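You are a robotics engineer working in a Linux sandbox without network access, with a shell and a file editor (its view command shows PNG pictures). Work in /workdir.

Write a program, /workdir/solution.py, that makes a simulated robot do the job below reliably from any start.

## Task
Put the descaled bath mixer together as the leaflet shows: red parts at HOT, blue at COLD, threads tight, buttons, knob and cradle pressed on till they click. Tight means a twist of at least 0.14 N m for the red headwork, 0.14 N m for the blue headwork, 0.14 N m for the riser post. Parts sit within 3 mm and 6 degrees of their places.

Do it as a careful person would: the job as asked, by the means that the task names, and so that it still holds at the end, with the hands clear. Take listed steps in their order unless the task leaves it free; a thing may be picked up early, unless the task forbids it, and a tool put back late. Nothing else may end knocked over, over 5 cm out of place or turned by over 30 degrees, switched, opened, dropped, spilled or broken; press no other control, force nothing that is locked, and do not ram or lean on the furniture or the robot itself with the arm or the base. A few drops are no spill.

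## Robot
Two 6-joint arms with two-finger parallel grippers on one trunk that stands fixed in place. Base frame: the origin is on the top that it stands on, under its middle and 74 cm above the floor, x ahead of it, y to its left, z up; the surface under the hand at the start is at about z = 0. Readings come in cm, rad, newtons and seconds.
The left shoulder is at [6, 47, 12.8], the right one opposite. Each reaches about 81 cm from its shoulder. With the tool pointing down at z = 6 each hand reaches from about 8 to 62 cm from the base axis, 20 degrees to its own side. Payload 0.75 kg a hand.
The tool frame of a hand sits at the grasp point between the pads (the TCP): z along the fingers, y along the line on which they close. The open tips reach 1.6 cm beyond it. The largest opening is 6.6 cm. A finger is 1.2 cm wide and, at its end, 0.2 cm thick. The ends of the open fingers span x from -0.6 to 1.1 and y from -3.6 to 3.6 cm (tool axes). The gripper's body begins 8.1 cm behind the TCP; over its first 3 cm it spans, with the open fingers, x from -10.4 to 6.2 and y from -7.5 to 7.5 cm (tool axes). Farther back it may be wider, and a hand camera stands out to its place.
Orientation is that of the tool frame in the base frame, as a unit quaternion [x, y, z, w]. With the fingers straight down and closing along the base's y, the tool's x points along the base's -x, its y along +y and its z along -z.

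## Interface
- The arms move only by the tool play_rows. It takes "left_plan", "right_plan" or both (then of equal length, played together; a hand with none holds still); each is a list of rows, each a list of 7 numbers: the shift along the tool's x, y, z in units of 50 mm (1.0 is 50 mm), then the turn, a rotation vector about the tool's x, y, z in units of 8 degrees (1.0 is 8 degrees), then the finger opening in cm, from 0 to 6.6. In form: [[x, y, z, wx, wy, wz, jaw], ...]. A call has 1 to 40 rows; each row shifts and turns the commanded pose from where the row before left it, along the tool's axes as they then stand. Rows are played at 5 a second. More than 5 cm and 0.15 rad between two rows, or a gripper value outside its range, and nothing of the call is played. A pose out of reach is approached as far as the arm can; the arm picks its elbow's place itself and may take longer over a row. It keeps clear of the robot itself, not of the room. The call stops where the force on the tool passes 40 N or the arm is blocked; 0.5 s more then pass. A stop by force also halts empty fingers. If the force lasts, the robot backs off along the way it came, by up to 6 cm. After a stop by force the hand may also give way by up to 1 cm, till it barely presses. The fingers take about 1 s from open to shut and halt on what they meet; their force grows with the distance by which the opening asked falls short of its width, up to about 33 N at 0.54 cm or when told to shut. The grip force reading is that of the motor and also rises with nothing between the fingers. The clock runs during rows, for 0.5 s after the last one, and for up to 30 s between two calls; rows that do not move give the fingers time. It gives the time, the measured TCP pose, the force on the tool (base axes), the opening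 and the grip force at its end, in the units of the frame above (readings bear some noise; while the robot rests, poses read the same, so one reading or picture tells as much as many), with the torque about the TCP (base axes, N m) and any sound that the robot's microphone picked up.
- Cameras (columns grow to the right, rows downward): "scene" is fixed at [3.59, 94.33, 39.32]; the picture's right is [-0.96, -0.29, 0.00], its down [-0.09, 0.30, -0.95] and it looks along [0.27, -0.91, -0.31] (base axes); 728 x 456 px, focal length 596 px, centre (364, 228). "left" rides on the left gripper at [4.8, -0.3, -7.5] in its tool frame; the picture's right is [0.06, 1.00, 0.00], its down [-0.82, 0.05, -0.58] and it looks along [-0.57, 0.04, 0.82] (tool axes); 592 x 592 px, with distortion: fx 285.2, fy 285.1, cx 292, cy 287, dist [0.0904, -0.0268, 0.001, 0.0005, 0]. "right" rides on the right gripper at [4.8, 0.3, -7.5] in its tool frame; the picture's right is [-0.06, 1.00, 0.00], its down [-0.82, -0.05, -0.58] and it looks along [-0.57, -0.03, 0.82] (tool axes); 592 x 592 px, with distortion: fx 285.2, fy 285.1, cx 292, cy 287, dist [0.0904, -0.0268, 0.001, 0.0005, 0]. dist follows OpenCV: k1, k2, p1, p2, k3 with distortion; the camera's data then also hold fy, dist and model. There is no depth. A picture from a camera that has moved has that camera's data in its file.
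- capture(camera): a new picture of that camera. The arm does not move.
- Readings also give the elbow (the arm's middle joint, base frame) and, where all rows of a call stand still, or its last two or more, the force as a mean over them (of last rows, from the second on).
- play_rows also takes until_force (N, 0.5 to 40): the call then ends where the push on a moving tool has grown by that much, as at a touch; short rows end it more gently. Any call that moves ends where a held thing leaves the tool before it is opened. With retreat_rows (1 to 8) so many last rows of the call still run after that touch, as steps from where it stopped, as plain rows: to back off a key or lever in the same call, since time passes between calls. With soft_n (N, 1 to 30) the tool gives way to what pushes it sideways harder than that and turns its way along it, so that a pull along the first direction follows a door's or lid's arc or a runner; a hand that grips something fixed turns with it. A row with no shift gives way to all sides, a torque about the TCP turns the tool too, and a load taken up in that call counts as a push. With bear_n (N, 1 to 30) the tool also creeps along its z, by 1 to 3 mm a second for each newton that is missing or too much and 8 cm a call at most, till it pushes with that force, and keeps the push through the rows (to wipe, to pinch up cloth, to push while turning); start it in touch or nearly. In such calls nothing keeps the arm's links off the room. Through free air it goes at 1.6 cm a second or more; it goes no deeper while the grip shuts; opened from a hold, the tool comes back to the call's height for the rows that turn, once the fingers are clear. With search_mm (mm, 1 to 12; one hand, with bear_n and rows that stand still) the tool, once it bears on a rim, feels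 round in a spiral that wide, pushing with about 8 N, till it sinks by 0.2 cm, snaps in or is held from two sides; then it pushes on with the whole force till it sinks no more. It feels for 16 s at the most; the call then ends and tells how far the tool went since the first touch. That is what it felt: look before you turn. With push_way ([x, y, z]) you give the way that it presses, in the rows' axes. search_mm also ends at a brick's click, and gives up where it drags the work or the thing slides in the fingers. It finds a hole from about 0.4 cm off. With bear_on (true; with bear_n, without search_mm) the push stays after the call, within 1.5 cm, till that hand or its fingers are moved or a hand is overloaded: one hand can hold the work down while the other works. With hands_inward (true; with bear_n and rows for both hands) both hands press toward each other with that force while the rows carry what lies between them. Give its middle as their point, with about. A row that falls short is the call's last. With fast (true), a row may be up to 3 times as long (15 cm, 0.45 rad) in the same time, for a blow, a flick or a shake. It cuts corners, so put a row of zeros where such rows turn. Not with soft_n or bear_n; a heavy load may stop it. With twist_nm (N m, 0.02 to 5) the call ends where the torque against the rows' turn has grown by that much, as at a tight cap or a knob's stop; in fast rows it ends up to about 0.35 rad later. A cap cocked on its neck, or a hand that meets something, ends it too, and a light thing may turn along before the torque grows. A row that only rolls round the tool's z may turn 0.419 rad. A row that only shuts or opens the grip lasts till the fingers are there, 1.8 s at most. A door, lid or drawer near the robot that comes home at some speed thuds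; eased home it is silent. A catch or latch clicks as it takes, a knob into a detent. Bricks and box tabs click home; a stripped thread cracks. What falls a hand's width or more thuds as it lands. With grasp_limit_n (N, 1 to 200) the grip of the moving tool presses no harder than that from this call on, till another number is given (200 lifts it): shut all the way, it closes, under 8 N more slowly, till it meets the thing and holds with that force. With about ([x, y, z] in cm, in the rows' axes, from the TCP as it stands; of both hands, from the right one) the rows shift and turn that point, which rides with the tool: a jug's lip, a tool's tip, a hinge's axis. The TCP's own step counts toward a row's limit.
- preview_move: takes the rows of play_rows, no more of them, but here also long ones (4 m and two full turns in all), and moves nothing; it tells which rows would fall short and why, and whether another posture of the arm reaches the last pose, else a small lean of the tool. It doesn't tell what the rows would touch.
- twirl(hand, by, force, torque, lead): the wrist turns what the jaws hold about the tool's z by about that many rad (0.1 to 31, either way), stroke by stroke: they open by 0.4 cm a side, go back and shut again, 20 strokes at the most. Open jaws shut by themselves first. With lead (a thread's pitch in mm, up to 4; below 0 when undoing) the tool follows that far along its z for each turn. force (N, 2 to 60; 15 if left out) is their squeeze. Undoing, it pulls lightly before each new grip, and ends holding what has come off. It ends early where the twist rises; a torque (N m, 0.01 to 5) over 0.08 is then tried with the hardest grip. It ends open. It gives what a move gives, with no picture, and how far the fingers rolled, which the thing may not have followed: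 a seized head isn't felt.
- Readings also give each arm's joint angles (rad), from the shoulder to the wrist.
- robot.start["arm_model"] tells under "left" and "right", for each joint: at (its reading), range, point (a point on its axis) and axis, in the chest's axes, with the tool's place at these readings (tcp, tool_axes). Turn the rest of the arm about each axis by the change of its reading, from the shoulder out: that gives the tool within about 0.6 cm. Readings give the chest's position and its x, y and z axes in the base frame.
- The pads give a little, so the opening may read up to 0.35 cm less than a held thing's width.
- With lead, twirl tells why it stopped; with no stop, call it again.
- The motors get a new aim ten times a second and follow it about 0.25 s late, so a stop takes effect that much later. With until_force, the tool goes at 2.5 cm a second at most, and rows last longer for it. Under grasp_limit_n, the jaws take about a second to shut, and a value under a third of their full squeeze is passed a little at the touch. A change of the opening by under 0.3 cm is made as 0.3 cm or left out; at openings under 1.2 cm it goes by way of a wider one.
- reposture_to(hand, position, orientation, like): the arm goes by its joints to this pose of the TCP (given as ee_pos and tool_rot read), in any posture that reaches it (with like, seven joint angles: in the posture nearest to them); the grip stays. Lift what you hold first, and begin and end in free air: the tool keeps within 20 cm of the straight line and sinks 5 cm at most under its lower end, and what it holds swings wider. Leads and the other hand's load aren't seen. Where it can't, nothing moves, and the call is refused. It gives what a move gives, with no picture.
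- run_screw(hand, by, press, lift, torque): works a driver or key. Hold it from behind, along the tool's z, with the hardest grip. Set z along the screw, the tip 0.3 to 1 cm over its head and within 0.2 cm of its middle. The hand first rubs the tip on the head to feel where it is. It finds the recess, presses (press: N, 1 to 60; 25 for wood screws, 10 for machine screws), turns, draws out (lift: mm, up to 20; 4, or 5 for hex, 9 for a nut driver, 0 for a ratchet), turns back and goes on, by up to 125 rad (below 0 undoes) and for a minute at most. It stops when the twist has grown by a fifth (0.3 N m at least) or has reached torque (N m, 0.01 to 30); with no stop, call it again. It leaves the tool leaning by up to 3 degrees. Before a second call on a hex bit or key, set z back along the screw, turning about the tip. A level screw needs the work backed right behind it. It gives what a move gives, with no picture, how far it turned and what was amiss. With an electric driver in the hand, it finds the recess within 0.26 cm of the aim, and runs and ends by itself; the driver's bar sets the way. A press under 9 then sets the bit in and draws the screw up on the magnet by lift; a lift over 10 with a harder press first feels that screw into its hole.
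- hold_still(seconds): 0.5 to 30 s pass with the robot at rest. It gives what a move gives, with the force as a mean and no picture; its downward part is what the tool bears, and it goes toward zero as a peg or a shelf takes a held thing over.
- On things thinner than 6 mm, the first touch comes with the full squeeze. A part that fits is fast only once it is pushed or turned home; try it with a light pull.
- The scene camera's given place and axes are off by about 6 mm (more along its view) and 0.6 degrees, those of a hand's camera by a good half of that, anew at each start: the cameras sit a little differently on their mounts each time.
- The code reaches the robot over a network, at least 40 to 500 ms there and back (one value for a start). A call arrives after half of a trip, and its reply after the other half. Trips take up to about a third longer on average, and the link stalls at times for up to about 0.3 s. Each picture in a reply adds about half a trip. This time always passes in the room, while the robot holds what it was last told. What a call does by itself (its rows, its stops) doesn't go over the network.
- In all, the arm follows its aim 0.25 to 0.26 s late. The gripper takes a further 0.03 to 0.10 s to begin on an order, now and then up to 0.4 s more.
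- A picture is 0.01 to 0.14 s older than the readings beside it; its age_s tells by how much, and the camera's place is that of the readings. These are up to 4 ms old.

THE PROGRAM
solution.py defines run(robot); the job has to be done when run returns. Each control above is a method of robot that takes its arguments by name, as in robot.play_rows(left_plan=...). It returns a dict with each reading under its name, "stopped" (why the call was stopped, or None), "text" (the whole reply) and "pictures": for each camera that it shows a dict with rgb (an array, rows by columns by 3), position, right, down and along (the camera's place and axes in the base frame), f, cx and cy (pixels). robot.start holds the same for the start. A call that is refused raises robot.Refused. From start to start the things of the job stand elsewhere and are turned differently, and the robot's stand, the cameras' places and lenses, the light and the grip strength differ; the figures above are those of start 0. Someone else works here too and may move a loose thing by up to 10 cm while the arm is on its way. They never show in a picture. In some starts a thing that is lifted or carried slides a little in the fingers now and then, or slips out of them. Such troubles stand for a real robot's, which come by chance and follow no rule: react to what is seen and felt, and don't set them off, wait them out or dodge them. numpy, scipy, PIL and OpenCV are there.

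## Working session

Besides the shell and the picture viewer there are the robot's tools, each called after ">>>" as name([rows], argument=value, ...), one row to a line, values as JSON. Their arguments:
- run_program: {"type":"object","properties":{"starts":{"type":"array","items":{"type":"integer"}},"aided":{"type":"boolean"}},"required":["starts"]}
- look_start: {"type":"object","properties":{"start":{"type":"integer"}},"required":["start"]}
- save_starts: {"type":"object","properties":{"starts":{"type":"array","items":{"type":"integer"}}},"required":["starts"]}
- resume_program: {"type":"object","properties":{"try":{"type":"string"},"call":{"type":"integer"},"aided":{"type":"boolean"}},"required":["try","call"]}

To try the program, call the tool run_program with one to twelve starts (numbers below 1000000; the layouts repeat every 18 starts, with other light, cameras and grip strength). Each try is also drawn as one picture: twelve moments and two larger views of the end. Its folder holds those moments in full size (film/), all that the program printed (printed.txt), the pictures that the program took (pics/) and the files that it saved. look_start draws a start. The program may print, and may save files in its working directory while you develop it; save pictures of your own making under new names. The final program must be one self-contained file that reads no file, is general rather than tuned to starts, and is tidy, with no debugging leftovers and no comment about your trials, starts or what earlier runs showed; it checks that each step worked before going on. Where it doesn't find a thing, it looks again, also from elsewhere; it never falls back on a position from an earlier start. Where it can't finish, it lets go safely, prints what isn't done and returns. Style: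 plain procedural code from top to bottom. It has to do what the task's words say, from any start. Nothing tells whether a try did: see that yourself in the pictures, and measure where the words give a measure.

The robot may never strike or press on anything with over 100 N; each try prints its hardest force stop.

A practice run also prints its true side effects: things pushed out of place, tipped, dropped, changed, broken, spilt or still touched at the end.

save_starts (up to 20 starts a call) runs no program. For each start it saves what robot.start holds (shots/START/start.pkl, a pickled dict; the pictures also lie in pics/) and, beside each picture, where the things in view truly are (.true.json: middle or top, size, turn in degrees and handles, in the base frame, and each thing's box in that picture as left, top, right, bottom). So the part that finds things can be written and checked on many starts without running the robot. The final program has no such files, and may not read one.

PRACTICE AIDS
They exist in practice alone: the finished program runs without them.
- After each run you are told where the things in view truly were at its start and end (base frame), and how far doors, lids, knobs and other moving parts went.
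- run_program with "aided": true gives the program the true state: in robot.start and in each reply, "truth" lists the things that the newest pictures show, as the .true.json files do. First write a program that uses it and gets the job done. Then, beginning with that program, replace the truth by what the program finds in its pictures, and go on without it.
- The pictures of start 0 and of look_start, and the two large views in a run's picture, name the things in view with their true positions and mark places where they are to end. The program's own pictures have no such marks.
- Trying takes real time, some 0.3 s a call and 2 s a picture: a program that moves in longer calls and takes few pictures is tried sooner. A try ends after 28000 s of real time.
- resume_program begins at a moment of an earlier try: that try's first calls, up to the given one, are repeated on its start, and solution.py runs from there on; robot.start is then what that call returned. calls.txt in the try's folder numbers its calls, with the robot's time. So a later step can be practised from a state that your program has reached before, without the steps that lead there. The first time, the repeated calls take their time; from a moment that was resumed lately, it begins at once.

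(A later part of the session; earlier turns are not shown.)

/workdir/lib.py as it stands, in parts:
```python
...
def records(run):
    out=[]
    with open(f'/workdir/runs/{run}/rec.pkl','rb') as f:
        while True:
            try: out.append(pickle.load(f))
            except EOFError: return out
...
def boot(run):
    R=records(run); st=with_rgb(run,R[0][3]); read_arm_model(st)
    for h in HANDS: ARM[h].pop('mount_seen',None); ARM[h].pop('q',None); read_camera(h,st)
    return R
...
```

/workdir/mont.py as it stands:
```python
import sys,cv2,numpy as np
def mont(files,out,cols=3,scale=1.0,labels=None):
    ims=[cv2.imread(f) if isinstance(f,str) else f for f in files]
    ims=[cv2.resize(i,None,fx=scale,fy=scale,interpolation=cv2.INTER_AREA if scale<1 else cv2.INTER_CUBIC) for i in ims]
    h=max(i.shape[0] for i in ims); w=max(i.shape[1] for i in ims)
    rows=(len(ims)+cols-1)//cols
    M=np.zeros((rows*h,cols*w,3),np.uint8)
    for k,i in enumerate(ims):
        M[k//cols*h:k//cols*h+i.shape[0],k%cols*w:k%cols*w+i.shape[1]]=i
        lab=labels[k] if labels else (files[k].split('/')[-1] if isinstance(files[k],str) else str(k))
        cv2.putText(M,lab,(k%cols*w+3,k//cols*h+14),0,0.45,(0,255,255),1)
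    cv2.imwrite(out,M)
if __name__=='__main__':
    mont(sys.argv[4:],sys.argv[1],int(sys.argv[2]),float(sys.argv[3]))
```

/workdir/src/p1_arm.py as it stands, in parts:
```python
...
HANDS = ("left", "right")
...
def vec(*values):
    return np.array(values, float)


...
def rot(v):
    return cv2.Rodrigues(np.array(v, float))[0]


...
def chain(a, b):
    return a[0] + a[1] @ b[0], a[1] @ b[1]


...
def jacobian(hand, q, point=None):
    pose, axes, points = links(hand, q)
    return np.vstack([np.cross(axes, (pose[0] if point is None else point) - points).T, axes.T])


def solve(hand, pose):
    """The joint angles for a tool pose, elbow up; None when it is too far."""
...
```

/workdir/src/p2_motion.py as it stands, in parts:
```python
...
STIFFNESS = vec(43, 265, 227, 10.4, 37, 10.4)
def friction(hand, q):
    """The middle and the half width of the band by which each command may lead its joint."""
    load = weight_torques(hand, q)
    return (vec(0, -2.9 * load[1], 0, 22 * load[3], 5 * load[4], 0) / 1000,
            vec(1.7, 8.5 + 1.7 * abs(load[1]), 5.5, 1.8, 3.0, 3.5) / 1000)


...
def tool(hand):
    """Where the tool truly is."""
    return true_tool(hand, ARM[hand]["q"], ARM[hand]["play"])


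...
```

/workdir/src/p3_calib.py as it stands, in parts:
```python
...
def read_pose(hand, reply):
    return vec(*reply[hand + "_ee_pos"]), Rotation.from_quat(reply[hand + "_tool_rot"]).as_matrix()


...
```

```bash
cd /workdir && cat > lg.sh <<'E'
#!/bin/bash
# lg.sh RUN [pattern]  -> filtered log
grep -v "^  " runs/$1/dbg.txt | sed -E 's/ \/ (left|right) joints allow a turn about the tool.s z of: \[[^]]*\]//; s/(left|right) joints allow a turn about the tool.s z of: \[[^]]*\]( \/ )?//' | grep -v "SAYS $" | grep -E "${2:-.}" | cut -c1-${3:-220}
E
chmod +x lg.sh; ./lg.sh 009_start3 | sed -n '68,200p'
```

```text
[114 224s] at part [ 0.28 -0.07  0.79]
[115 225s] opening 2.92 33.1
[117 233s] opening 2.92
[118 233s] held [-1.44 -0.09  0.41 -1.02 -1.03 -0.9 ] [0.72 1.   1.  ]
[118 233s] mixer [ 0.68 -0.92 -0.42 -0.69 -0.28  1.44] 0.531
[119 235s] bring 1.70 [-0.79 -1.15  7.05] 0.625 [-1.   4.6  3.7]
[120 235s] held [-0.14 -0.01  0.11  0.11 -0.2  -0.03] [0.71 1.   1.  ]
[120 235s] mixer [-2.32 -0.76  0.14 -0.16  0.08  0.48] 0.582
[121 236s] bring 1.35 [ 1.86 -2.27  9.93] 1.19 [-0.9  4.6  7.6]
[122 238s] bring 1.10 [ 2.02 -2.21 12.35] 1.44 [ 0.8 -2.6 14.6]
[123 240s] bring 0.45 [-2.1  -0.2  -2.52] 0.391 [ 1.3 -2.3 12.9]
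[124 241s] bring 0.10 [-1.93 -0.18  0.36] 0.215 [ 1.4 -5.3 13. ]
[125 242s] bring -0.25 [-1.75 -0.12  3.59] 0.136 [-2.3 -0.5 16.9]
[126 242s] TRUE down red headwork [-9.01  0.01  8.2 ] tilt 0 yaw 28 mixer [35.4, 1.7, 4.6] 105
[131 248s] TRUE free red headwork [-9.01  0.01  8.2 ] tilt 0 yaw 28 mixer [35.4, 1.7, 4.6] 105
[131 248s] screw right 0.0305
[134 262s] mixer [ 2.16  0.76 -0.58  0.08 -0.07 -1.89] 0.545
[137 266s] at screw [ 0.28  0.36 -0.08] [1.22 0.5  0.01]
[138 297s] SAYS fingers rolled: 2.705 / strokes: 5 / stopped: the arm has no room for the strokes
[138 297s] twirl [ -0.7  -0.9 -10.9] the arm has no room for the strokes
[139 297s] TRUE twirled red headwork [-9.01  0.01  8.2 ] tilt 0 yaw -104 mixer [35.4, 1.7, 4.6] 105
[141 300s] PLAN ('blue headwork', (9, 0, 7.67)) direct left 1.64 lean -79 [33.16 34.03  2.31]
[144 309s] loose blue headwork [ 0.05 -0.04  0.07] [0.71 1.   1.  ]
[146 313s] at part [0.49 0.55 0.33]
[147 314s] opening 2.92 32.7
[150 326s] opening 2.92
[151 326s] held [-0.65  0.05 -0.31  0.74 -0.48 -0.1 ] [0.68 1.   1.  ]
[151 326s] mixer [-0.06  1.08  0.73  0.94 -0.22  0.42] 0.704
[152 328s] bring 1.70 [-0.23 -0.14  0.74] 0.154 [-0.9 -1.2  0.7]
[153 328s] held [ 0.29 -0.05 -0.69  0.21  0.55 -0.19] [0.58 1.   1.  ]
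[153 328s] mixer [-0.36 -0.23  0.8  -0.    0.06 -0.2 ] 0.7
[154 329s] bring 1.35 [-0.06 -0.58 -0.17] 0.156 [-0.9  3.7  1.6]
[155 330s] bring 1.10 [-0.33 -0.45  1.73] 0.417 [-1.3  4.2  3. ]
[156 332s] bring 0.45 [-0.29 -1.6   7.23] 0.547 [-5.7  4.5 11.1]
[157 332s] TRUE blocked blue headwork [8.82 0.1  8.9 ] tilt 1 yaw 90 mixer [35.4, 1.7, 4.6] 105
[159 345s] SAYS the left tool went since the first touch: [-0.97, -0.16, -0.44]
[159 345s] search [-9.94 -4.02  7.49]
[160 345s] TRUE searched blue headwork [8.89 1.12 8.5 ] tilt 0 yaw 90 mixer [35.4, 1.7, 4.6] 105
[161 347s] bring 0.40 [-0.27  0.08  3.06] 1.13 [ 5.3 -4.8 14.3]
[162 347s] TRUE down blue headwork [8.89 1.12 8.5 ] tilt 0 yaw 89 mixer [35.4, 1.7, 4.6] 105
[167 353s] TRUE free blue headwork [8.89 1.12 8.5 ] tilt 0 yaw 89 mixer [35.4, 1.7, 4.6] 105
[167 353s] screw left 0.0251
[170 364s] mixer [-0.02  1.59 -1.58 -0.01  0.13 -0.06] 0.561
[173 368s] at screw [-2.04 -1.51  9.8 ] [-2.18 -1.95  9.72]
[174 407s] SAYS fingers rolled: 4.433 / strokes: 4 / stopped: the grip shut on nothing
[174 407s] twirl [ 1.31 -1.82 22.63] the grip shut on nothing
[175 407s] TRUE twirled blue headwork [ 8.94 -0.24  8.5 ] tilt 6 yaw -166 mixer [35.4, 1.7, 4.6] 105
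[176 475s] SAYS fingers rolled: 12.008 / strokes: 5
[176 475s] twirl [-0.47  0.01 23.39] None
[177 475s] TRUE twirled blue headwork [ 9.09 -0.08  8.4 ] tilt 21 yaw -136 mixer [35.4, 1.7, 4.6] 105
[178 506s] SAYS fingers rolled: 4.538 / strokes: 2 / stopped: the grip shut on nothing
[178 506s] twirl [ 1.44 -0.35 21.21] the grip shut on nothing
[179 506s] TRUE twirled blue headwork [ 6.27 -3.25 -0.1 ] tilt 103 yaw -86 mixer [35.4, 1.7, 4.6] 105
[181 510s] PLAN ('shroud', (-9, 0, 8.47)) direct left 1.03 lean 29 [24.58 35.12  2.35]
[183 516s] loose shroud [ 0.06 -0.12  0.16] [0.72 1.   1.  ]
[185 519s] at part [ 0.56 -0.07  0.61]
[186 520s] opening 3.92 33.2
[188 531s] opening 3.92
[189 531s] held [ 0.15 -0.19 -1.59  0.13 -0.67  0.74] [0.72 1.   1.  ]
[189 531s] mixer [-0.51  0.39 -0.22  0.24  0.28 -0.07] 0.693
[190 533s] bring 6.90 [-1.9  -2.6   0.69] 0.246 [-2.4  3.8 -0.5]
[191 533s] held [ 0.01 -0.01 -0.14 -0.04 -0.02 -0.09] [0.71 1.   1.  ]
[191 533s] mixer [-0.1  -0.11 -0.55 -0.18 -0.15 -0.07] 0.686
[192 534s] bring 6.55 [ 0.04 -0.01  0.53] 0.0892 [ 3.9 -7.4  0.2]
[193 535s] bring 6.30 [-0.28  0.31  1.32] 0.0986 [ 1.2 -3.2 -2. ]
[194 537s] bring 5.65 [2.31 0.03 4.25] 0.323 [ 0.2 -1.8  1.1]
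[195 538s] bring 5.30 [1.97 0.6  2.73] 0.198 [-0.6  0.5  1.2]
[196 540s] bring 4.95 [ 2.23 -0.04  4.34] 0.287 [ 0.2 -1.5  1.8]
[197 541s] bring 4.25 [2.2  0.26 2.45] 0.234 [ 0.6 -0.5  1.4]
[198 543s] bring 3.55 [ 1.87 -1.14  3.97] 0.502 [-0.6 -0.4  4.4]
[199 545s] bring 2.85 [ 1.19 -0.6   0.93] 0.231 [-1.   1.3 -0.4]
[200 546s] bring 2.15 [ 1.37 -0.83  1.33] 0.228 [ 0.7 -0.7  1.6]
[201 548s] bring 1.45 [ 1.29 -1.09  2.53] 0.226 [-0.4 -0.9  1.3]
[202 549s] bring 0.75 [ 1.36 -1.04  1.32] 0.118 [ 0.7 -1.4  0.8]
[203 551s] bring 0.40 [ 1.65 -1.1   2.78] 0.424 [ 2.1 -6.2  0.1]
[204 552s] bring 0.05 [ 2.12 -2.02  5.83] 0.87 [-3.6  0.6  9.6]
[205 552s] TRUE blocked shroud [-9.03 -0.09  8.85] tilt 2 yaw -6 mixer [35.4, 1.7, 4.6] 105
[207 568s] SAYS the left tool went since the first touch: [0.11, -0.13, -0.16] / stopped in row 3 (left hand): it sank and bears again, or is held from two sides; the commanded pose is now the measured one
[207 568s] search [ 4.44 -4.86  5.71]
[208 568s] TRUE searched shroud [-9.13 -0.06  8.85] tilt 1 yaw -12 mixer [35.4, 1.7, 4.6] 105
[209 569s] bring 0.22 [-1.53  1.59  2.21] 0.279 [-5.6 12.   4.6]
[210 571s] bring -0.13 [-1.23  1.09  6.  ] 0.279 [-6.3 14.2  8.2]
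[211 571s] TRUE blocked shroud [-9.11  0.04  8.85] tilt 0 yaw -13 mixer [35.4, 1.7, 4.6] 105
[212 571s] TRUE down shroud [-9.11  0.04  8.85] tilt 0 yaw -13 mixer [35.4, 1.7, 4.6] 105
[217 577s] TRUE free shroud [-9.01  0.01  8.85] tilt 3 yaw -14 mixer [35.4, 1.7, 4.6] 105
[217 577s] PLAN ('shroud', (9, 0, 8.47)) direct left 0.0778 lean 0 [26.39 28.39  2.35]
[219 587s] loose shroud [ 0.08 -0.07  0.1 ] [0.68 1.   1.  ]
[221 590s] at part [ 0.32  0.64 -0.16]
[222 592s] opening 3.84 33
[224 597s] opening 3.84
[225 597s] held [-0.25 -0.06 -1.2   0.44 -0.34 -0.99] [0.67 1.   1.  ]
[225 597s] mixer [ 0.65 -0.89  2.13  0.28  0.56 -0.16] 0.48
[226 599s] bring 6.90 [-0.06 -0.29 -0.87] 0.296 [ 4.2 -6.2  0. ]
[227 599s] held [ 0.01  0.   -0.3   0.03 -0.21  0.28] [0.71 1.   1.  ]
[227 599s] mixer [ 0.22  0.13  0.49  0.22 -0.16 -0.06] 0.511
[228 600s] bring 6.55 [ 0.99  1.03 -0.57] 0.429 [-2.6  4.3 -3.1]
[229 601s] bring 6.30 [-0.12 -0.78  1.34] 0.216 [ 4.1 -5.4  0.4]
[230 603s] bring 5.65 [-0.03 -0.31  0.43] 0.123 [ 0.9 -0.8  1.7]
[231 604s] bring 5.30 [ 0.02 -0.7   0.14] 0.0718 [ 1.3 -0.8  1.2]
[232 605s] bring 4.95 [ 0.22 -0.74  0.43] 0.0714 [-0.2 -0.9  1.3]
[233 607s] bring 4.25 [ 0.1  -0.32 -0.87] 0.107 [ 0.  -0.5  1.2]
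[234 608s] bring 3.55 [ 0.41 -0.23  0.01] 0.0749 [ 1.  -0.9  1.5]
[235 610s] bring 2.85 [ 0.27 -0.15 -0.31] 0.167 [ 0.3 -1.7  1.4]
[236 611s] bring 2.15 [-0.24 -0.16  0.1 ] 0.211 [ 0.5 -0.6  1. ]
[237 613s] bring 1.45 [-0.2  -0.32 -0.62] 0.21 [ 1.2 -1.3  1.5]
[238 614s] bring 0.75 [-0.23 -0.32 -1.04] 0.0967 [-0.4  0.7  0.4]
[239 615s] bring 0.40 [ 0.09 -0.83 -0.05] 0.0962 [ 0.5 -0.1  2.7]
[240 616s] bring 0.05 [-0.   -0.75  1.15] 0.0954 [-0.5 -1.   1.6]
[241 618s] bring -0.30 [ 0.27 -1.33  2.83] 0.218 [ 0.1  0.5 14.7]
[242 618s] TRUE down shroud [ 8.87 -0.12  8.55] tilt 0 yaw 152 mixer [35.4, 1.7, 4.6] 105
[247 623s] TRUE free shroud [ 8.87 -0.12  8.55] tilt 0 yaw 152 mixer [35.4, 1.7, 4.6] 105
[247 623s] PLAN ('handle', (-9, 0, 11.6)) direct right 0.55 lean 0 [ 34.5 -30.8   1.8]
[250 633s] loose handle [ 0.02 -0.03  0.15] [0.67 1.   1.  ]
[252 636s] at part [0.3  0.39 1.38]
[253 638s] opening 2.18 33
[255 643s] opening 2.18
[256 643s] held [ 0.69  0.02 -0.95 -0.12  0.66 -0.17] [0.63 1.   1.  ]
[256 643s] mixer [-1.23 -1.29 -0.14  0.09  0.29  0.64] 0.569
[257 645s] bring 3.77 [2.01 0.29 1.27] 0.373 [5.6 6.9 0.8]
[258 645s] held [-0.02  0.13 -0.04 -0.49 -0.21  0.16] [0.6 1.  1. ]
[258 645s] mixer [ 0.06  0.31 -0.71 -0.29 -0.2  -0.37] 0.604
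[259 647s] bring 3.42 [-0.25 -0.88  0.29] 0.105 [-2.1 -2.7 -0.1]
[260 648s] bring 3.17 [-0.07  1.01  0.83] 0.16 [0.8 1.  2. ]
[261 649s] bring 2.52 [-0.47  0.47 -1.76] 0.114 [4.9 6.3 1.9]
[262 650s] bring 2.17 [-0.21  0.07 -2.62] 0.00513 [0.7 2.6 1.2]
[263 651s] bring 1.82 [-0.1   0.03 -2.26] 0.112 [1.8 2.2 1.2]
[264 652s] bring 1.12 [ 0.03  0.35 -1.  ] 0.163 [0.5 1.4 1.7]
[265 654s] bring 0.42 [-0.22  1.01  1.1 ] 0.343 [1.5 2.5 8. ]
[266 655s] bring 0.07 [-0.18  1.09  4.32] 0.556 [ 1.   2.4 15.3]
[267 657s] bring -0.28 [-0.22  1.07  7.77] 0.789 [ 0.6 -0.4 17. ]
[268 657s] TRUE blocked handle [-8.98  0.11 11.9 ] tilt 1 yaw -180 mixer [35.4, 1.7, 4.6] 105
[270 675s] SAYS the right tool went since the first touch: [0.0, -0.09, -0.03]
[270 675s] search [-0.16  0.75  4.54]
```

```bash
cd /workdir && ./lg.sh 009_start3 "TRUE|PLAN|SAYS|push|twirl|screw|search" | sed -n '52,200p' | sed -E 's/ mixer \[.*//'
```

```text
[247 623s] PLAN ('handle', (-9, 0, 11.6)) direct right 0.55 lean 0 [ 34.5 -30.8   1.8]
[268 657s] TRUE blocked handle [-8.98  0.11 11.9 ] tilt 1 yaw -180
[270 675s] SAYS the right tool went since the first touch: [0.0, -0.09, -0.03]
[270 675s] search [-0.16  0.75  4.54]
[271 675s] TRUE searched handle [-9.11  0.04 11.9 ] tilt 1 yaw -179
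[274 678s] TRUE blocked handle [-9.11  0.04 11.9 ] tilt 1 yaw -180
[275 678s] TRUE down handle [-9.11  0.04 11.9 ] tilt 1 yaw -180
[280 683s] TRUE free handle [-8.9   0.02 11.9 ] tilt 1 yaw 168
[280 683s] PLAN ('handle', (9, 0, 11.6)) direct right 3.27 lean 20 [ 32.82 -22.45   1.8 ]
[300 718s] TRUE down handle [ 9.02 -0.01 11.6 ] tilt 1 yaw -89
[305 723s] TRUE free handle [ 9.02 -0.01 11.6 ] tilt 0 yaw -90
[305 723s] PLAN ('knob', (0, -5.6, 8.1)) direct left 0.412 lean 10 [25.53 22.28  1.9 ]
[324 762s] TRUE blocked knob [ 0.12 -5.53  8.3 ] tilt 1 yaw -69
[326 780s] SAYS the left tool went since the first touch: [0.0, 0.0, -0.01]
[326 780s] search [ 0.25 -1.48  2.72]
[327 780s] TRUE searched knob [-0.09 -5.57  8.3 ] tilt 1 yaw -69
[328 781s] SAYS heard: snap
[330 783s] TRUE blocked knob [-0.09 -5.57  8.2 ] tilt 0 yaw -69
[331 785s] push 10 [0.36 0.91 0.74] [  3.7 -11.8  18.7]
[332 787s] push 18 [ 1.58  5.39 -6.28] [  6.6 -12.3  23.1]
[333 789s] SAYS stops so far: 1, the hardest at 44 N / stopped in row 6 (left hand): the force on the tool passed its limit at 44 N (the readings are from after the stop); the commanded pose is now the measured one
[333 789s] push 28 [  2.58   7.84 -10.53] [-2.1  2.  -1.5]
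[334 789s] TRUE down knob [-0.09 -5.57  8.2 ] tilt 0 yaw -54
[335 790s] SAYS stops so far: 1, the hardest at 44 N
[336 792s] SAYS stops so far: 1, the hardest at 44 N
[337 793s] SAYS stops so far: 1, the hardest at 44 N
[338 795s] SAYS stops so far: 1, the hardest at 44 N
[339 795s] TRUE free knob [-0.09 -5.57  8.2 ] tilt 0 yaw -54
[339 795s] PLAN ('red button', (-9, 0, 13.6)) direct left 1.03 lean 29 [16.2  25.76  1.5 ]
[340 805s] SAYS stops so far: 1, the hardest at 44 N
[342 807s] SAYS stops so far: 1, the hardest at 44 N
[343 808s] SAYS stops so far: 1, the hardest at 44 N
[344 810s] SAYS stops so far: 1, the hardest at 44 N
[345 811s] SAYS stops so far: 1, the hardest at 44 N
[346 820s] SAYS stops so far: 1, the hardest at 44 N
[348 822s] SAYS stops so far: 1, the hardest at 44 N
[350 823s] SAYS stops so far: 1, the hardest at 44 N
[351 824s] SAYS stops so far: 1, the hardest at 44 N
[352 826s] SAYS stops so far: 1, the hardest at 44 N
[353 826s] TRUE blocked red button [-9.    0.05 14.2 ] tilt 3 yaw -127
[354 827s] SAYS stops so far: 1, the hardest at 44 N
[355 830s] SAYS the left tool went since the first touch: [0.01, -0.01, -0.1] / heard: snap / stops so far: 1, the hardest at 44 N / stopped in row 3 (left hand): it sank and bears again, or is held from two sides; the c
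[355 830s] search [ 0.48 -1.04  8.24]
[356 830s] TRUE searched red button [-9.    0.05 14.1 ] tilt 3 yaw -128
[357 832s] SAYS stops so far: 1, the hardest at 44 N
[358 832s] TRUE blocked red button [-9.    0.05 14.1 ] tilt 1 yaw -127
[359 834s] SAYS stops so far: 1, the hardest at 44 N
[359 834s] push 10 [0.03 0.52 8.86] [  8.7 -13.7  17.9]
[360 836s] SAYS stops so far: 1, the hardest at 44 N
[360 836s] push 18 [-1.67  2.06  6.33] [ 11.1 -16.2  24.2]
[361 838s] SAYS stops so far: 2, the hardest at 44 N / stopped in row 6 (left hand): the force on the tool passed its limit at 43 N (the readings are from after the stop); the commanded pose is now the measured one
[361 838s] push 28 [-6.22  5.83  0.82] [ 0.2 -1.8  3.1]
[362 838s] TRUE down red button [-9.    0.05 14.1 ] tilt 0 yaw -129
[363 839s] SAYS stops so far: 2, the hardest at 44 N
[364 841s] SAYS stops so far: 2, the hardest at 44 N
[365 842s] SAYS stops so far: 2, the hardest at 44 N
[366 844s] SAYS stops so far: 2, the hardest at 44 N
[367 844s] TRUE free red button [-9.    0.05 14.1 ] tilt 0 yaw -129
[367 844s] PLAN ('blue button', (9, 0, 13.6)) direct left 0.0782 lean 0 [20.44  3.03  0.7 ]
[368 854s] SAYS stops so far: 2, the hardest at 44 N
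[370 856s] SAYS stops so far: 2, the hardest at 44 N
[371 858s] SAYS stops so far: 2, the hardest at 44 N
[372 859s] SAYS stops so far: 2, the hardest at 44 N
[373 861s] SAYS stops so far: 2, the hardest at 44 N
[374 864s] SAYS stops so far: 2, the hardest at 44 N
[376 866s] SAYS stops so far: 2, the hardest at 44 N
[378 868s] SAYS stops so far: 2, the hardest at 44 N
[379 868s] SAYS stops so far: 2, the hardest at 44 N
[380 870s] SAYS stops so far: 2, the hardest at 44 N
[381 871s] SAYS stops so far: 2, the hardest at 44 N
[382 872s] SAYS stops so far: 2, the hardest at 44 N
[383 874s] SAYS stops so far: 2, the hardest at 44 N
[384 876s] SAYS stops so far: 2, the hardest at 44 N
[384 876s] push 10 [-1.69 -1.7  -1.82] [ 0.  -0.2 16. ]
[385 878s] SAYS stops so far: 2, the hardest at 44 N
[385 878s] push 18 [-1.78 -1.18 -2.1 ] [ 3.9 -1.4 24.7]
[386 880s] SAYS stops so far: 3, the hardest at 44 N / stopped in row 7 (left hand): the force on the tool passed its limit at 40 N (the readings are from after the stop); the commanded pose is now the measured one
[386 880s] push 28 [-1.83 -1.28 -2.16] [-0.2 -0.3  8. ]
[387 880s] TRUE down blue button [ 8.9   0.33 13.7 ] tilt 1 yaw -142
[388 881s] SAYS stops so far: 3, the hardest at 44 N
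[389 882s] SAYS stops so far: 3, the hardest at 44 N
[390 884s] SAYS stops so far: 3, the hardest at 44 N
[391 885s] SAYS stops so far: 3, the hardest at 44 N
[392 885s] TRUE free blue button [ 8.85  0.54 13.6 ] tilt 0 yaw -143
[392 885s] PLAN ('riser', (0, 0, 8.27)) direct right 0.422 lean 10 [ 39.41 -22.16   6.15]
[393 892s] SAYS stops so far: 3, the hardest at 44 N
[394 896s] SAYS stops so far: 3, the hardest at 44 N
[396 898s] SAYS stops so far: 3, the hardest at 44 N
[397 900s] SAYS stops so far: 3, the hardest at 44 N
[398 901s] SAYS stops so far: 3, the hardest at 44 N
[399 903s] SAYS stops so far: 3, the hardest at 44 N
[400 912s] SAYS stops so far: 3, the hardest at 44 N
[402 914s] SAYS stops so far: 3, the hardest at 44 N
[404 915s] SAYS stops so far: 3, the hardest at 44 N
[405 916s] SAYS stops so far: 3, the hardest at 44 N
[406 917s] SAYS stops so far: 3, the hardest at 44 N
[407 919s] SAYS stops so far: 3, the hardest at 44 N
[408 920s] SAYS stops so far: 3, the hardest at 44 N
[409 920s] TRUE blocked riser [-0.03  0.08  8.75] tilt 0 yaw -34
[410 921s] SAYS stops so far: 3, the hardest at 44 N
[411 939s] SAYS the right tool went since the first touch: [-0.06, -0.01, -0.12] / stops so far: 3, the hardest at 44 N
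[411 939s] search [2.35 2.12 4.7 ]
[412 939s] TRUE searched riser [-0.03  0.08  8.75] tilt 0 yaw -40
[413 940s] SAYS stops so far: 3, the hardest at 44 N
[414 942s] SAYS stops so far: 3, the hardest at 44 N
[415 942s] TRUE blocked riser [-0.03  0.08  8.75] tilt 0 yaw -39
[416 942s] TRUE down riser [-0.03  0.08  8.75] tilt 0 yaw -39
[417 943s] SAYS stops so far: 3, the hardest at 44 N
[418 944s] SAYS stops so far: 3, the hardest at 44 N
[419 946s] SAYS stops so far: 3, the hardest at 44 N
[420 947s] SAYS stops so far: 3, the hardest at 44 N
[421 947s] TRUE free riser [-0.03  0.08  8.75] tilt 0 yaw -30
[421 947s] screw left 1.36
[422 958s] SAYS stops so far: 3, the hardest at 44 N
[423 964s] SAYS stops so far: 3, the hardest at 44 N
[425 965s] SAYS stops so far: 3, the hardest at 44 N
[426 966s] SAYS stops so far: 3, the hardest at 44 N
[427 968s] SAYS stops so far: 3, the hardest at 44 N
[427 968s] at screw [-0.51  0.48 -1.21] [ 0.85  0.54 -0.57]
[428 1027s] SAYS stops so far: 3, the hardest at 44 N / fingers rolled: 7.749 / strokes: 7
[428 1027s] twirl [-0.07  0.04  9.8 ] None
[429 1027s] TRUE twirled riser [-0.03  0.08  8.55] tilt 0 yaw -107
[430 1080s] SAYS stops so far: 3, the hardest at 44 N / fingers rolled: 3.857 / strokes: 6 / stopped: the arm has no room for the strokes
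[430 1080s] twirl [ 0.16 -0.16 11.23] the arm has no room for the strokes
[431 1080s] TRUE twirled riser [-0.03  0.08  8.45] tilt 0 yaw 36
[432 1150s] SAYS stops so far: 3, the hardest at 44 N / stopped: the force on the tool changed by as much as was asked; the commanded pose is now the measured one / fingers rolled: 2.653 / strokes: 3
[432 1150s] twirl [-0.18 -2.69 12.56] the force on the tool changed by as much as was asked; the commanded pose is now the measured one
[433 1150s] TRUE twirled riser [-0.03  0.08  8.35] tilt 0 yaw -114
[434 1152s] SAYS stops so far: 3, the hardest at 44 N
[435 1153s] SAYS stops so far: 3, the hardest at 44 N
[435 1153s] PLAN ('cradle', (0, 0, 17.77)) direct right 4.33 lean -20 [ 41.62 -33.46   3.03]
[436 1160s] SAYS stops so far: 3, the hardest at 44 N
[437 1165s] SAYS stops so far: 3, the hardest at 44 N
[439 1167s] SAYS stops so far: 3, the hardest at 44 N
[440 1168s] SAYS stops so far: 3, the hardest at 44 N
[441 1170s] SAYS stops so far: 3, the hardest at 44 N
[442 1172s] SAYS stops so far: 3, the hardest at 44 N
[443 1176s] SAYS stops so far: 3, the hardest at 44 N
[445 1178s] SAYS stops so far: 3, the hardest at 44 N
[447 1180s] SAYS stops so far: 3, the hardest at 44 N
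[448 1181s] SAYS stops so far: 3, the hardest at 44 N
[449 1182s] SAYS stops so far: 3, the hardest at 44 N
[450 1184s] SAYS stops so far: 3, the hardest at 44 N
[451 1184s] TRUE blocked cradle [ 0.27  0.   18.9 ] tilt 5 yaw 179
[452 1185s] SAYS stops so far: 3, the hardest at 44 N
[453 1192s] SAYS the right tool went since the first touch: [-0.01, -0.16, -0.89] / stops so far: 3, the hardest at 44 N / stopped in row 3 (right hand): it sank and bears again, or is held from two sides; the commanded 
[453 1192s] search [-0.38 -0.52  1.2 ]
[454 1192s] TRUE searched cradle [-0.03  0.08 18.  ] tilt 0 yaw -180
[455 1193s] SAYS stops so far: 3, the hardest at 44 N
```

```bash
cd /workdir && for s in 0 2 5 9 11; do echo == $s; ./lg.sh 009_start$s "TRUE (free|twirled)|SAYS .*(rolled|click)|NO PLAN" 150 | sed -E 's/ mixer \[.*//; s/TRUE //; s/^\[([0-9]+) [0-9]+s\]/\1/' ; done
```

```text
== 0
62 free piston [0.14 0.02 7.2 ] tilt 0 yaw -24
85 free jumper [-8.99  0.08  6.9 ] tilt 0 yaw 62
108 free jumper [9.16 0.04 6.9 ] tilt 0 yaw 84
127 free red headwork [  5.4  -22.17  -2.1 ] tilt 90 yaw -85
153 free red headwork [-10.83  -0.85   8.  ] tilt 37 yaw -40
159 SAYS fingers rolled: 9.233 / strokes: 5 / stopped: the grip shut on nothing
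160 twirled red headwork [-7.59 -1.23  8.5 ] tilt 0 yaw -144
161 SAYS fingers rolled: 1.047 / strokes: 1 / stopped: the grip shut on nothing
162 twirled red headwork [-4.32 -6.41 -0.2 ] tilt 101 yaw 175
163 SAYS fingers rolled: 0.0 / strokes: 0 / stopped: the jaws are shut, and hold nothing
164 twirled red headwork [-4.32 -6.41 -0.2 ] tilt 101 yaw 175
193 free blue headwork [ 8.64 -1.09  8.5 ] tilt 0 yaw -81
200 SAYS fingers rolled: 8.901 / strokes: 7
201 twirled blue headwork [10.04 -1.1   8.5 ] tilt 0 yaw 129
202 SAYS fingers rolled: 3.142 / strokes: 2 / stopped: the grip shut on nothing
203 twirled blue headwork [ 9.66 -1.32  8.5 ] tilt 3 yaw -51
204 SAYS fingers rolled: 9.32 / strokes: 7
205 twirled blue headwork [ 9.06 -1.47  8.5 ] tilt 0 yaw 135
239 free shroud [-8.78 -0.01  8.55] tilt 0 yaw -61
265 free shroud [-8.78 -0.01  8.55] tilt 0 yaw -61
286 free handle [  5.  -22.2   0. ] tilt 0 yaw -129
312 free handle [-8.57 -0.09 11.6 ] tilt 0 yaw -90
339 free handle [16.51  5.27  0.2 ] tilt 167 yaw -112
374 free red button [-8.56 -0.29 13.6 ] tilt 0 yaw 117
401 free blue button [14.74  1.94  0.4 ] tilt 88 yaw 156
428 free riser [0.04 0.01 8.75] tilt 0 yaw -125
435 SAYS fingers rolled: 11.205 / strokes: 7
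436 twirled riser [0.04 0.01 8.45] tilt 0 yaw -33
437 SAYS fingers rolled: 7.208 / strokes: 7
438 twirled riser [0.04 0.01 8.25] tilt 0 yaw -77
439 SAYS fingers rolled: 3.508 / strokes: 4 / stopped: it turns too hard, or the strokes slip, at about 0.22 N m
440 twirled riser [-0.    0.01  8.25] tilt 0 yaw -127
464 free cradle [  5.5  -21.59  -0.  ] tilt 0 yaw 6
494 free cradle [-0.    0.01 17.8 ] tilt 0 yaw -176
520 free handset [ 0.57  0.1  20.96] tilt 9 yaw 2
== 2
64 free piston [-0.03  0.07  7.2 ] tilt 0 yaw -8
86 free jumper [-9.02  0.05  6.9 ] tilt 0 yaw -55
109 free jumper [ 8.87 -0.09  6.9 ] tilt 0 yaw -163
136 free red headwork [-9.11  0.09  8.5 ] tilt 10 yaw 122
143 SAYS fingers rolled: 2.618 / strokes: 2 / stopped: the grip shut on nothing
144 twirled red headwork [-8.21  0.09  8.7 ] tilt 2 yaw -22
145 SAYS fingers rolled: 0.0 / strokes: 0 / stopped: the jaws are shut, and hold nothing
146 twirled red headwork [-8.03  0.22  8.8 ] tilt 2 yaw -21
147 SAYS fingers rolled: 0.0 / strokes: 0 / stopped: the jaws are shut, and hold nothing
148 twirled red headwork [-8.03  0.22  8.8 ] tilt 2 yaw -21
177 free blue headwork [ 8.99 15.79 -2.4 ] tilt 101 yaw 171
183 SAYS fingers rolled: 0.0 / strokes: 0 / stopped: the jaws are shut, and hold nothing
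184 twirled blue headwork [ 8.99 15.79 -2.4 ] tilt 101 yaw 171
185 SAYS fingers rolled: 0.0 / strokes: 0 / stopped: the jaws are shut, and hold nothing
186 twirled blue headwork [ 8.99 15.79 -2.4 ] tilt 101 yaw 171
187 SAYS fingers rolled: 0.0 / strokes: 0 / stopped: the jaws are shut, and hold nothing
188 twirled blue headwork [ 8.99 15.79 -2.4 ] tilt 101 yaw 171
219 free shroud [-16.91  -8.61   0.25] tilt 133 yaw 161
249 free shroud [8.92 0.23 8.55] tilt 0 yaw -13
275 free handle [-7.89  0.49  8.5 ] tilt 0 yaw 83
300 free handle [ 9.01  0.18 11.6 ] tilt 0 yaw -180
333 free knob [-0.03 -5.65  8.2 ] tilt 0 yaw -123
359 free red button [-4.89 -4.19  2.2 ] tilt 0 yaw -116
385 free blue button [ 9.05  0.27 13.6 ] tilt 0 yaw 109
408 free riser [-0.07 -0.02  8.75] tilt 0 yaw 169
414 SAYS stops so far: 1, the hardest at 40 N / fingers rolled: 10.681 / strokes: 5
415 twirled riser [-0.07 -0.02  8.45] tilt 0 yaw -80
416 SAYS stops so far: 1, the hardest at 40 N / fingers rolled: 9.564 / strokes: 6 / stopped: it turns too hard, or the strokes slip, at about
417 twirled riser [-0.07 -0.02  8.25] tilt 0 yaw -178
418 SAYS stops so far: 1, the hardest at 40 N / fingers rolled: 8.081 / strokes: 5
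419 twirled riser [ 0.02 -0.06  8.25] tilt 0 yaw -180
452 free cradle [ 0.06  0.03 17.8 ] tilt 0 yaw -2
478 free handset [ 0.33 -0.1  20.96] tilt 9 yaw 0
== 5
70 free jumper [-9.02 -0.18  6.9 ] tilt 0 yaw 85
92 free jumper [8.82 0.18 6.9 ] tilt 0 yaw -123
114 free red headwork [-9.03 -0.08  8.3 ] tilt 0 yaw 144
120 SAYS fingers rolled: 9.093 / strokes: 9 / stopped: the twist at the wrist rose to the torque asked for
121 twirled red headwork [-8.99  0.08  8.  ] tilt 0 yaw -24
150 free blue headwork [  1.32 -15.44  -2.1 ] tilt 91 yaw 19
157 SAYS fingers rolled: 0.0 / strokes: 0 / stopped: the jaws are shut, and hold nothing
158 twirled blue headwork [  1.32 -15.44  -2.1 ] tilt 90 yaw 19
159 SAYS fingers rolled: 0.0 / strokes: 0 / stopped: the jaws are shut, and hold nothing
160 twirled blue headwork [  1.32 -15.44  -2.1 ] tilt 90 yaw 19
161 SAYS fingers rolled: 0.0 / strokes: 0 / stopped: the jaws are shut, and hold nothing
162 twirled blue headwork [  1.32 -15.44  -2.1 ] tilt 90 yaw 19
200 free shroud [-8.99  0.08  8.65] tilt 4 yaw -29
235 free shroud [14.32  9.43  0.05] tilt 0 yaw 111
256 free handle [  2.32 -21.18   0.  ] tilt 0 yaw 49
289 free handle [-8.98 -0.02 11.7 ] tilt 1 yaw 94
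315 free handle [ 5.76 -5.81  2.2 ] tilt 180 yaw 123
348 free knob [-0.05 -5.62  8.2 ] tilt 0 yaw 22
375 free red button [-8.99 -0.03 13.9 ] tilt 0 yaw 159
402 free blue button [12.2  -1.62  2.4 ] tilt 14 yaw 125
439 free cradle [2.59 3.7  1.6 ] tilt 69 yaw -3
465 free handset [-0.96 -3.9   7.46] tilt 11 yaw 14
== 9
64 free piston [ 0.09 -0.1   7.2 ] tilt 0 yaw -17
86 free jumper [-8.83  0.08  6.9 ] tilt 0 yaw -8
110 free jumper [9.15 0.11 6.9 ] tilt 0 yaw 122
110 NO PLAN ('red headwork', (-9, 0, 7.67), 0.8, 'screw') 0
138 free blue headwork [ 8.3  -1.52  8.  ] tilt 31 yaw -105
145 SAYS stops so far: 1, the hardest at 40 N / fingers rolled: 0.0 / strokes: 0 / stopped: the jaws are shut, and hold nothing
146 twirled blue headwork [ 7.32 -2.4   6.4 ] tilt 90 yaw 63
147 SAYS stops so far: 1, the hardest at 40 N / fingers rolled: 0.0 / strokes: 0 / stopped: the jaws are shut, and hold nothing
148 twirled blue headwork [ 7.32 -2.4   6.4 ] tilt 90 yaw 63
149 SAYS stops so far: 1, the hardest at 40 N / fingers rolled: 0.0 / strokes: 0 / stopped: the jaws are shut, and hold nothing
150 twirled blue headwork [ 7.32 -2.4   6.4 ] tilt 90 yaw 63
183 free shroud [-15.3   -8.7    0.25] tilt 122 yaw 162
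213 free shroud [-15.3   -8.7    0.25] tilt 122 yaw 162
235 free handle [ -2.55 -20.14   0.  ] tilt 0 yaw 124
261 free handle [-10.11  -0.84   8.5 ] tilt 0 yaw -175
288 free handle [ 6.46 -4.17  2.2 ] tilt 178 yaw -140
319 free knob [ -1.85 -12.84   0.  ] tilt 0 yaw -148
357 free blue button [ 6.15 -0.54  2.6 ] tilt 156 yaw 77
393 free cradle [3.84 5.92 0.8 ] tilt 92 yaw -10
418 free handset [3.48 6.95 5.96] tilt 120 yaw -2
== 11
62 free piston [ 0.1 -0.1  7.2] tilt 0 yaw -50
86 free jumper [-8.9  0.   6.9] tilt 0 yaw 173
121 free red headwork [-9.   0.   8.4] tilt 11 yaw 128
127 SAYS fingers rolled: 12.008 / strokes: 5
128 twirled red headwork [-8.9  0.5  8.2] tilt 35 yaw 157
159 free blue headwork [ 8.9 -0.   8.2] tilt 0 yaw -133
167 SAYS fingers rolled: 9.966 / strokes: 8
168 twirled blue headwork [ 9. -0.  8.] tilt 0 yaw 34
169 SAYS fingers rolled: 8.447 / strokes: 5 / stopped: the twist at the wrist rose to the torque asked for
170 twirled blue headwork [9.  0.1 7.7] tilt 0 yaw -108
208 free shroud [-8.6  -0.6   8.55] tilt 0 yaw 136
243 free shroud [ 9.   -0.    8.55] tilt 0 yaw -122
410 SAYS fingers rolled: 9.704 / strokes: 5
411 twirled riser [0.   0.1  8.45] tilt 0 yaw 54
412 SAYS fingers rolled: 8.203 / strokes: 8
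413 twirled unseen
414 SAYS fingers rolled: 3.316 / strokes: 4 / stopped: it turns too hard, or the strokes slip, at about 0.24 N m
473 free handset [29.49  5.1   3.06] tilt 13 yaw 2
```

```bash
cd /workdir && cat > t_force.py <<'E'
from lib import *
run=sys.argv[1]; lo,hi=int(sys.argv[2]),int(sys.argv[3])
R=boot(run); cmd={h:read_pose(h,R[0][3]) for h in HANDS}
for n,name,k,d,w in R[1:]:
    if name=='capture': continue
    for h in HANDS:
        if name=='play_rows' and h+'_plan' in k:
            for r in k[h+'_plan']: cmd[h]=chain(cmd[h],(5*vec(*r[:3]),rot(rad(8)*vec(*r[3:6]))))
            if d['stopped'] or 'bear_n' in k: cmd[h]=read_pose(h,d)
        elif name=='twirl' and k['hand']==h: cmd[h]=read_pose(h,d)
        else: continue
        if lo<=n<=hi:
            q=solve(h,read_pose(h,d)); qc=solve(h,cmd[h]); mid,band=friction(h,q); J=jacobian(h,q)*vec(.01,.01,.01,1,1,1)[:,None]
            tau=-J.T@np.r_[d[h+'_ft_force'],d[h+'_torque']]
            print(n,h[0],'z%.2f'%read_pose(h,d)[0][2],'F',np.array(d[h+'_ft_force']),'lag/band',np.round((qc-q-mid)/band,1),'K*lag',STIFFNESS*(qc-q-mid),'tau',tau)
E
python3 t_force.py 009_start3 232 247; python3 t_force.py 009_start3 260 268; python3 - <<'E'
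import sys; sys.path.insert(0,'/workdir')
from lib import *
R=records('009_start3')
d=R[429][3]; print([t for t in d['truth'] if 'riser' in t['name'] or 'mixer b' in t['name']]); print(R[428][3].keys()); print(R[428][3]['text'][-600:])
print([t for t in R[0][3]['truth'] if 'handset' in t['name']])
E
```

```text
232 l z15.35 F [-0.2 -0.9  1.3] lag/band [-0.8  2.1 -0.6  3.1  0.8 -0.1] K*lag [-0.06 10.58 -0.73  0.06  0.09 -0.  ] tau [0.27 0.46 0.42 0.1  0.01 0.03]
233 l z14.52 F [ 0.  -0.5  1.2] lag/band [-1.2  2.1 -1.2  3.4  1.6 -0.2] K*lag [-0.09 10.64 -1.52  0.06  0.17 -0.01] tau [ 0.14  0.43  0.35 -0.01 -0.03 -0.01]
234 l z13.91 F [ 1.  -0.9  1.5] lag/band [-1.5  2.1 -1.1  2.7  1.4 -0.2] K*lag [-0.11 11.   -1.32  0.05  0.16 -0.01] tau [-0.17  0.55  0.64 -0.15  0.14  0.02]
235 l z13.18 F [ 0.3 -1.7  1.4] lag/band [-2.1  2.  -0.6  1.4  0.2 -0.4] K*lag [-0.15 10.48 -0.71  0.03  0.02 -0.01] tau [0.29 0.51 0.7  0.17 0.2  0.02]
236 l z12.52 F [ 0.5 -0.6  1. ] lag/band [-2.1  2.  -0.4  1.6 -0.5 -0.6] K*lag [-0.15 10.45 -0.56  0.03 -0.06 -0.02] tau [-0.03  0.35  0.39 -0.07  0.05 -0.01]
237 l z11.75 F [ 1.2 -1.3  1.5] lag/band [-2.   2.  -0.6  2.9  0.1 -0.9] K*lag [-0.15 10.29 -0.71  0.05  0.01 -0.03] tau [-0.14  0.61  0.81 -0.11  0.25  0.02]
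238 l z11.01 F [-0.4  0.7  0.4] lag/band [-2.2  2.1 -1.3  3.5  1.8 -0.8] K*lag [-0.16 10.69 -1.57  0.07  0.2  -0.03] tau [-0.03  0.04 -0.23 -0.01 -0.28 -0.  ]
239 l z10.76 F [ 0.5 -0.1  2.7] lag/band [-2.1  2.  -0.3  3.4  0.4 -0.8] K*lag [-0.16 10.37 -0.36  0.06  0.04 -0.03] tau [-0.16  1.09  0.73 -0.07 -0.08 -0.  ]
240 l z10.53 F [-0.5 -1.   1.6] lag/band [-2.1  1.9  0.1  3.4 -0.7 -0.8] K*lag [-0.15  9.93  0.08  0.06 -0.08 -0.03] tau [ 0.43  0.63  0.51  0.21 -0.    0.01]
241 l z10.35 F [ 0.1  0.5 14.7] lag/band [-2.   2.2  0.4  3.5 -0.7 -0.8] K*lag [-0.14 11.44  0.46  0.06 -0.08 -0.03] tau [-0.2   6.44  3.9  -0.09 -0.32  0.03]
243 l z10.35 F [-0.9  1.9 12. ] lag/band [-2.   2.2 -1.2  2.7  1.2 -0.9] K*lag [-0.14 11.19 -1.44  0.05  0.14 -0.03] tau [-0.16  5.36  2.82 -0.09 -0.48  0.02]
244 l z10.35 F [ 0.7 -0.9  0.8] lag/band [-1.9  2.1 -1.1  2.7  1.2 -0.9] K*lag [-0.14 11.12 -1.34  0.05  0.13 -0.03] tau [-0.04  0.27  0.43  0.01  0.11 -0.  ]
245 l z13.21 F [ 0.3  0.6 -2.4] lag/band [-2.   0.  -3.2  1.6  3.  -0. ] K*lag [-0.15  0.2  -4.01  0.03  0.33 -0.  ] tau [-0.24 -0.99 -0.69 -0.08  0.03 -0.02]
246 l z13.50 F [ 2.4 -2.6 -1.2] lag/band [-2.2  0.4 -3.4  2.2  3.4 -0.2] K*lag [-0.16  2.1  -4.3   0.04  0.37 -0.01] tau [-0.21 -0.7   0.4  -0.15  0.57 -0.03]
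260 r z17.06 F [0.8 1.  2. ] lag/band [ 6.3  1.1  4.5 -4.3 -4.7 -2.3] K*lag [ 0.46  6.    5.6  -0.08 -0.52 -0.08] tau [ 0.03  0.84  0.76 -0.    0.16 -0.02]
261 r z16.16 F [4.9 6.3 1.9] lag/band [ 3.7 -0.8  2.9 -2.8 -1.6 -4.3] K*lag [ 0.27 -4.36  3.61 -0.05 -0.18 -0.15] tau [-0.02  0.57  2.09 -0.03  1.5   0.05]
262 r z15.72 F [0.7 2.6 1.2] lag/band [ 4.1  1.1  2.6 -4.3 -1.5 -5.8] K*lag [ 0.3   6.21  3.28 -0.08 -0.17 -0.21] tau [-0.53  0.42  0.77 -0.24  0.39  0.03]
263 r z15.41 F [1.8 2.2 1.2] lag/band [ 4.6  1.2  2.4 -4.7 -1.  -5.6] K*lag [ 0.33  6.52  2.98 -0.09 -0.11 -0.2 ] tau [ 0.07  0.44  0.88 -0.03  0.49 -0.03]
264 r z14.83 F [0.5 1.4 1.7] lag/band [ 4.   1.2  3.2 -3.7 -2.2 -5.7] K*lag [ 0.29  6.53  4.06 -0.07 -0.25 -0.21] tau [-0.17  0.71  0.71 -0.13  0.18 -0.05]
265 r z14.34 F [1.5 2.5 8. ] lag/band [ 3.7  1.3  3.9 -3.8 -3.1 -5.5] K*lag [ 0.27  7.06  4.92 -0.07 -0.35 -0.2 ] tau [-0.13  3.74  2.87 -0.15  0.42 -0.03]
266 r z14.32 F [ 1.   2.4 15.3] lag/band [ 4.   1.5  4.7 -6.2 -4.7 -5.2] K*lag [ 0.29  8.14  5.89 -0.12 -0.52 -0.19] tau [-0.36  7.27  4.91 -0.3   0.27  0.02]
267 r z14.32 F [ 0.6 -0.4 17. ] lag/band [ 4.   1.8  5.2 -5.9 -6.  -5.2] K*lag [ 0.29  9.51  6.55 -0.11 -0.66 -0.19] tau [ 0.35  8.06  4.8  -0.02 -0.28 -0.01]
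[{'name': 'bath mixer body', 'centre': [35.3, 1.5, 4.6], 'size': [27.0, 15.2, 9.2], 'yaw': 104.0, 'tilt': 0, 'foot_top_z': [0.0, 9.3]}, {'name': 'riser post', 'centre': [33.0, 0.9, 13.9], 'size': [3.6, 3.6, 10.7], 'yaw': -3.0, 'tilt': 0, 'foot_top_z': [8.5, 19.2]}]
dict_keys(['stopped', 'text', 'time', 'left_ee_pos', 'left_tool_rot', 'left_ft_force', 'left_mean force', 'left_torque', 'left_opening', 'left_grasp_force', 'left_joint angles', 'left_elbow', 'right_ee_pos', 'right_tool_rot', 'right_ft_force', 'right_mean force', 'right_torque', 'right_opening', 'right_grasp_force', 'right_joint angles', 'right_elbow', 'chest position', 'chest axes', 'stops so far', 'fingers rolled', 'strokes', 'truth', 'pictures'])
0
left_joint angles: [1.051, 0.698, 0.0, 0.787, -0.03, 1.669, -2.63]
left_elbow: [17.8, 26.3, 31.9]
right_ee_pos: [22.27, -46.1, 23.94]
right_tool_rot: [0.001, 1.0, 0.003, 0.001]
right_ft_force: [3.3, -0.2, 2.2]
right_mean force: [2.88, 0.48, 2.02]
right_torque: [-0.02, -0.07, 0.01]
right_opening: 6.6
right_grasp_force: 0.1
right_joint angles: [0.047, -0.653, 0.0, 2.101, 0.005, 1.693, 0.049]
right_elbow: [-7.5, -47.61, 40.18]
chest position: [-0.01, -0.0, 12.78]
chest axes: [[1.0, 0.0, 0.0], [0.0, 1.0, 0.0], [0.0, 0.0, 1.0]]
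stops so far: 3, the hardest at 44 N
fingers rolled: 7.749
strokes: 7
[{'name': 'shower handset', 'centre': [47.7, -27.2, 3.4], 'size': [19.9, 5.2, 4.7], 'yaw': -79.0, 'tilt': 6, 'foot_top_z': [0.8, 6.0]}, {'name': 'handset cradle', 'centre': [41.3, -33.5, 3.1], 'size': [8.2, 4.5, 4.6], 'yaw': -79.0, 'tilt': 0, 'foot_top_z': [0.8, 5.4]}]
```

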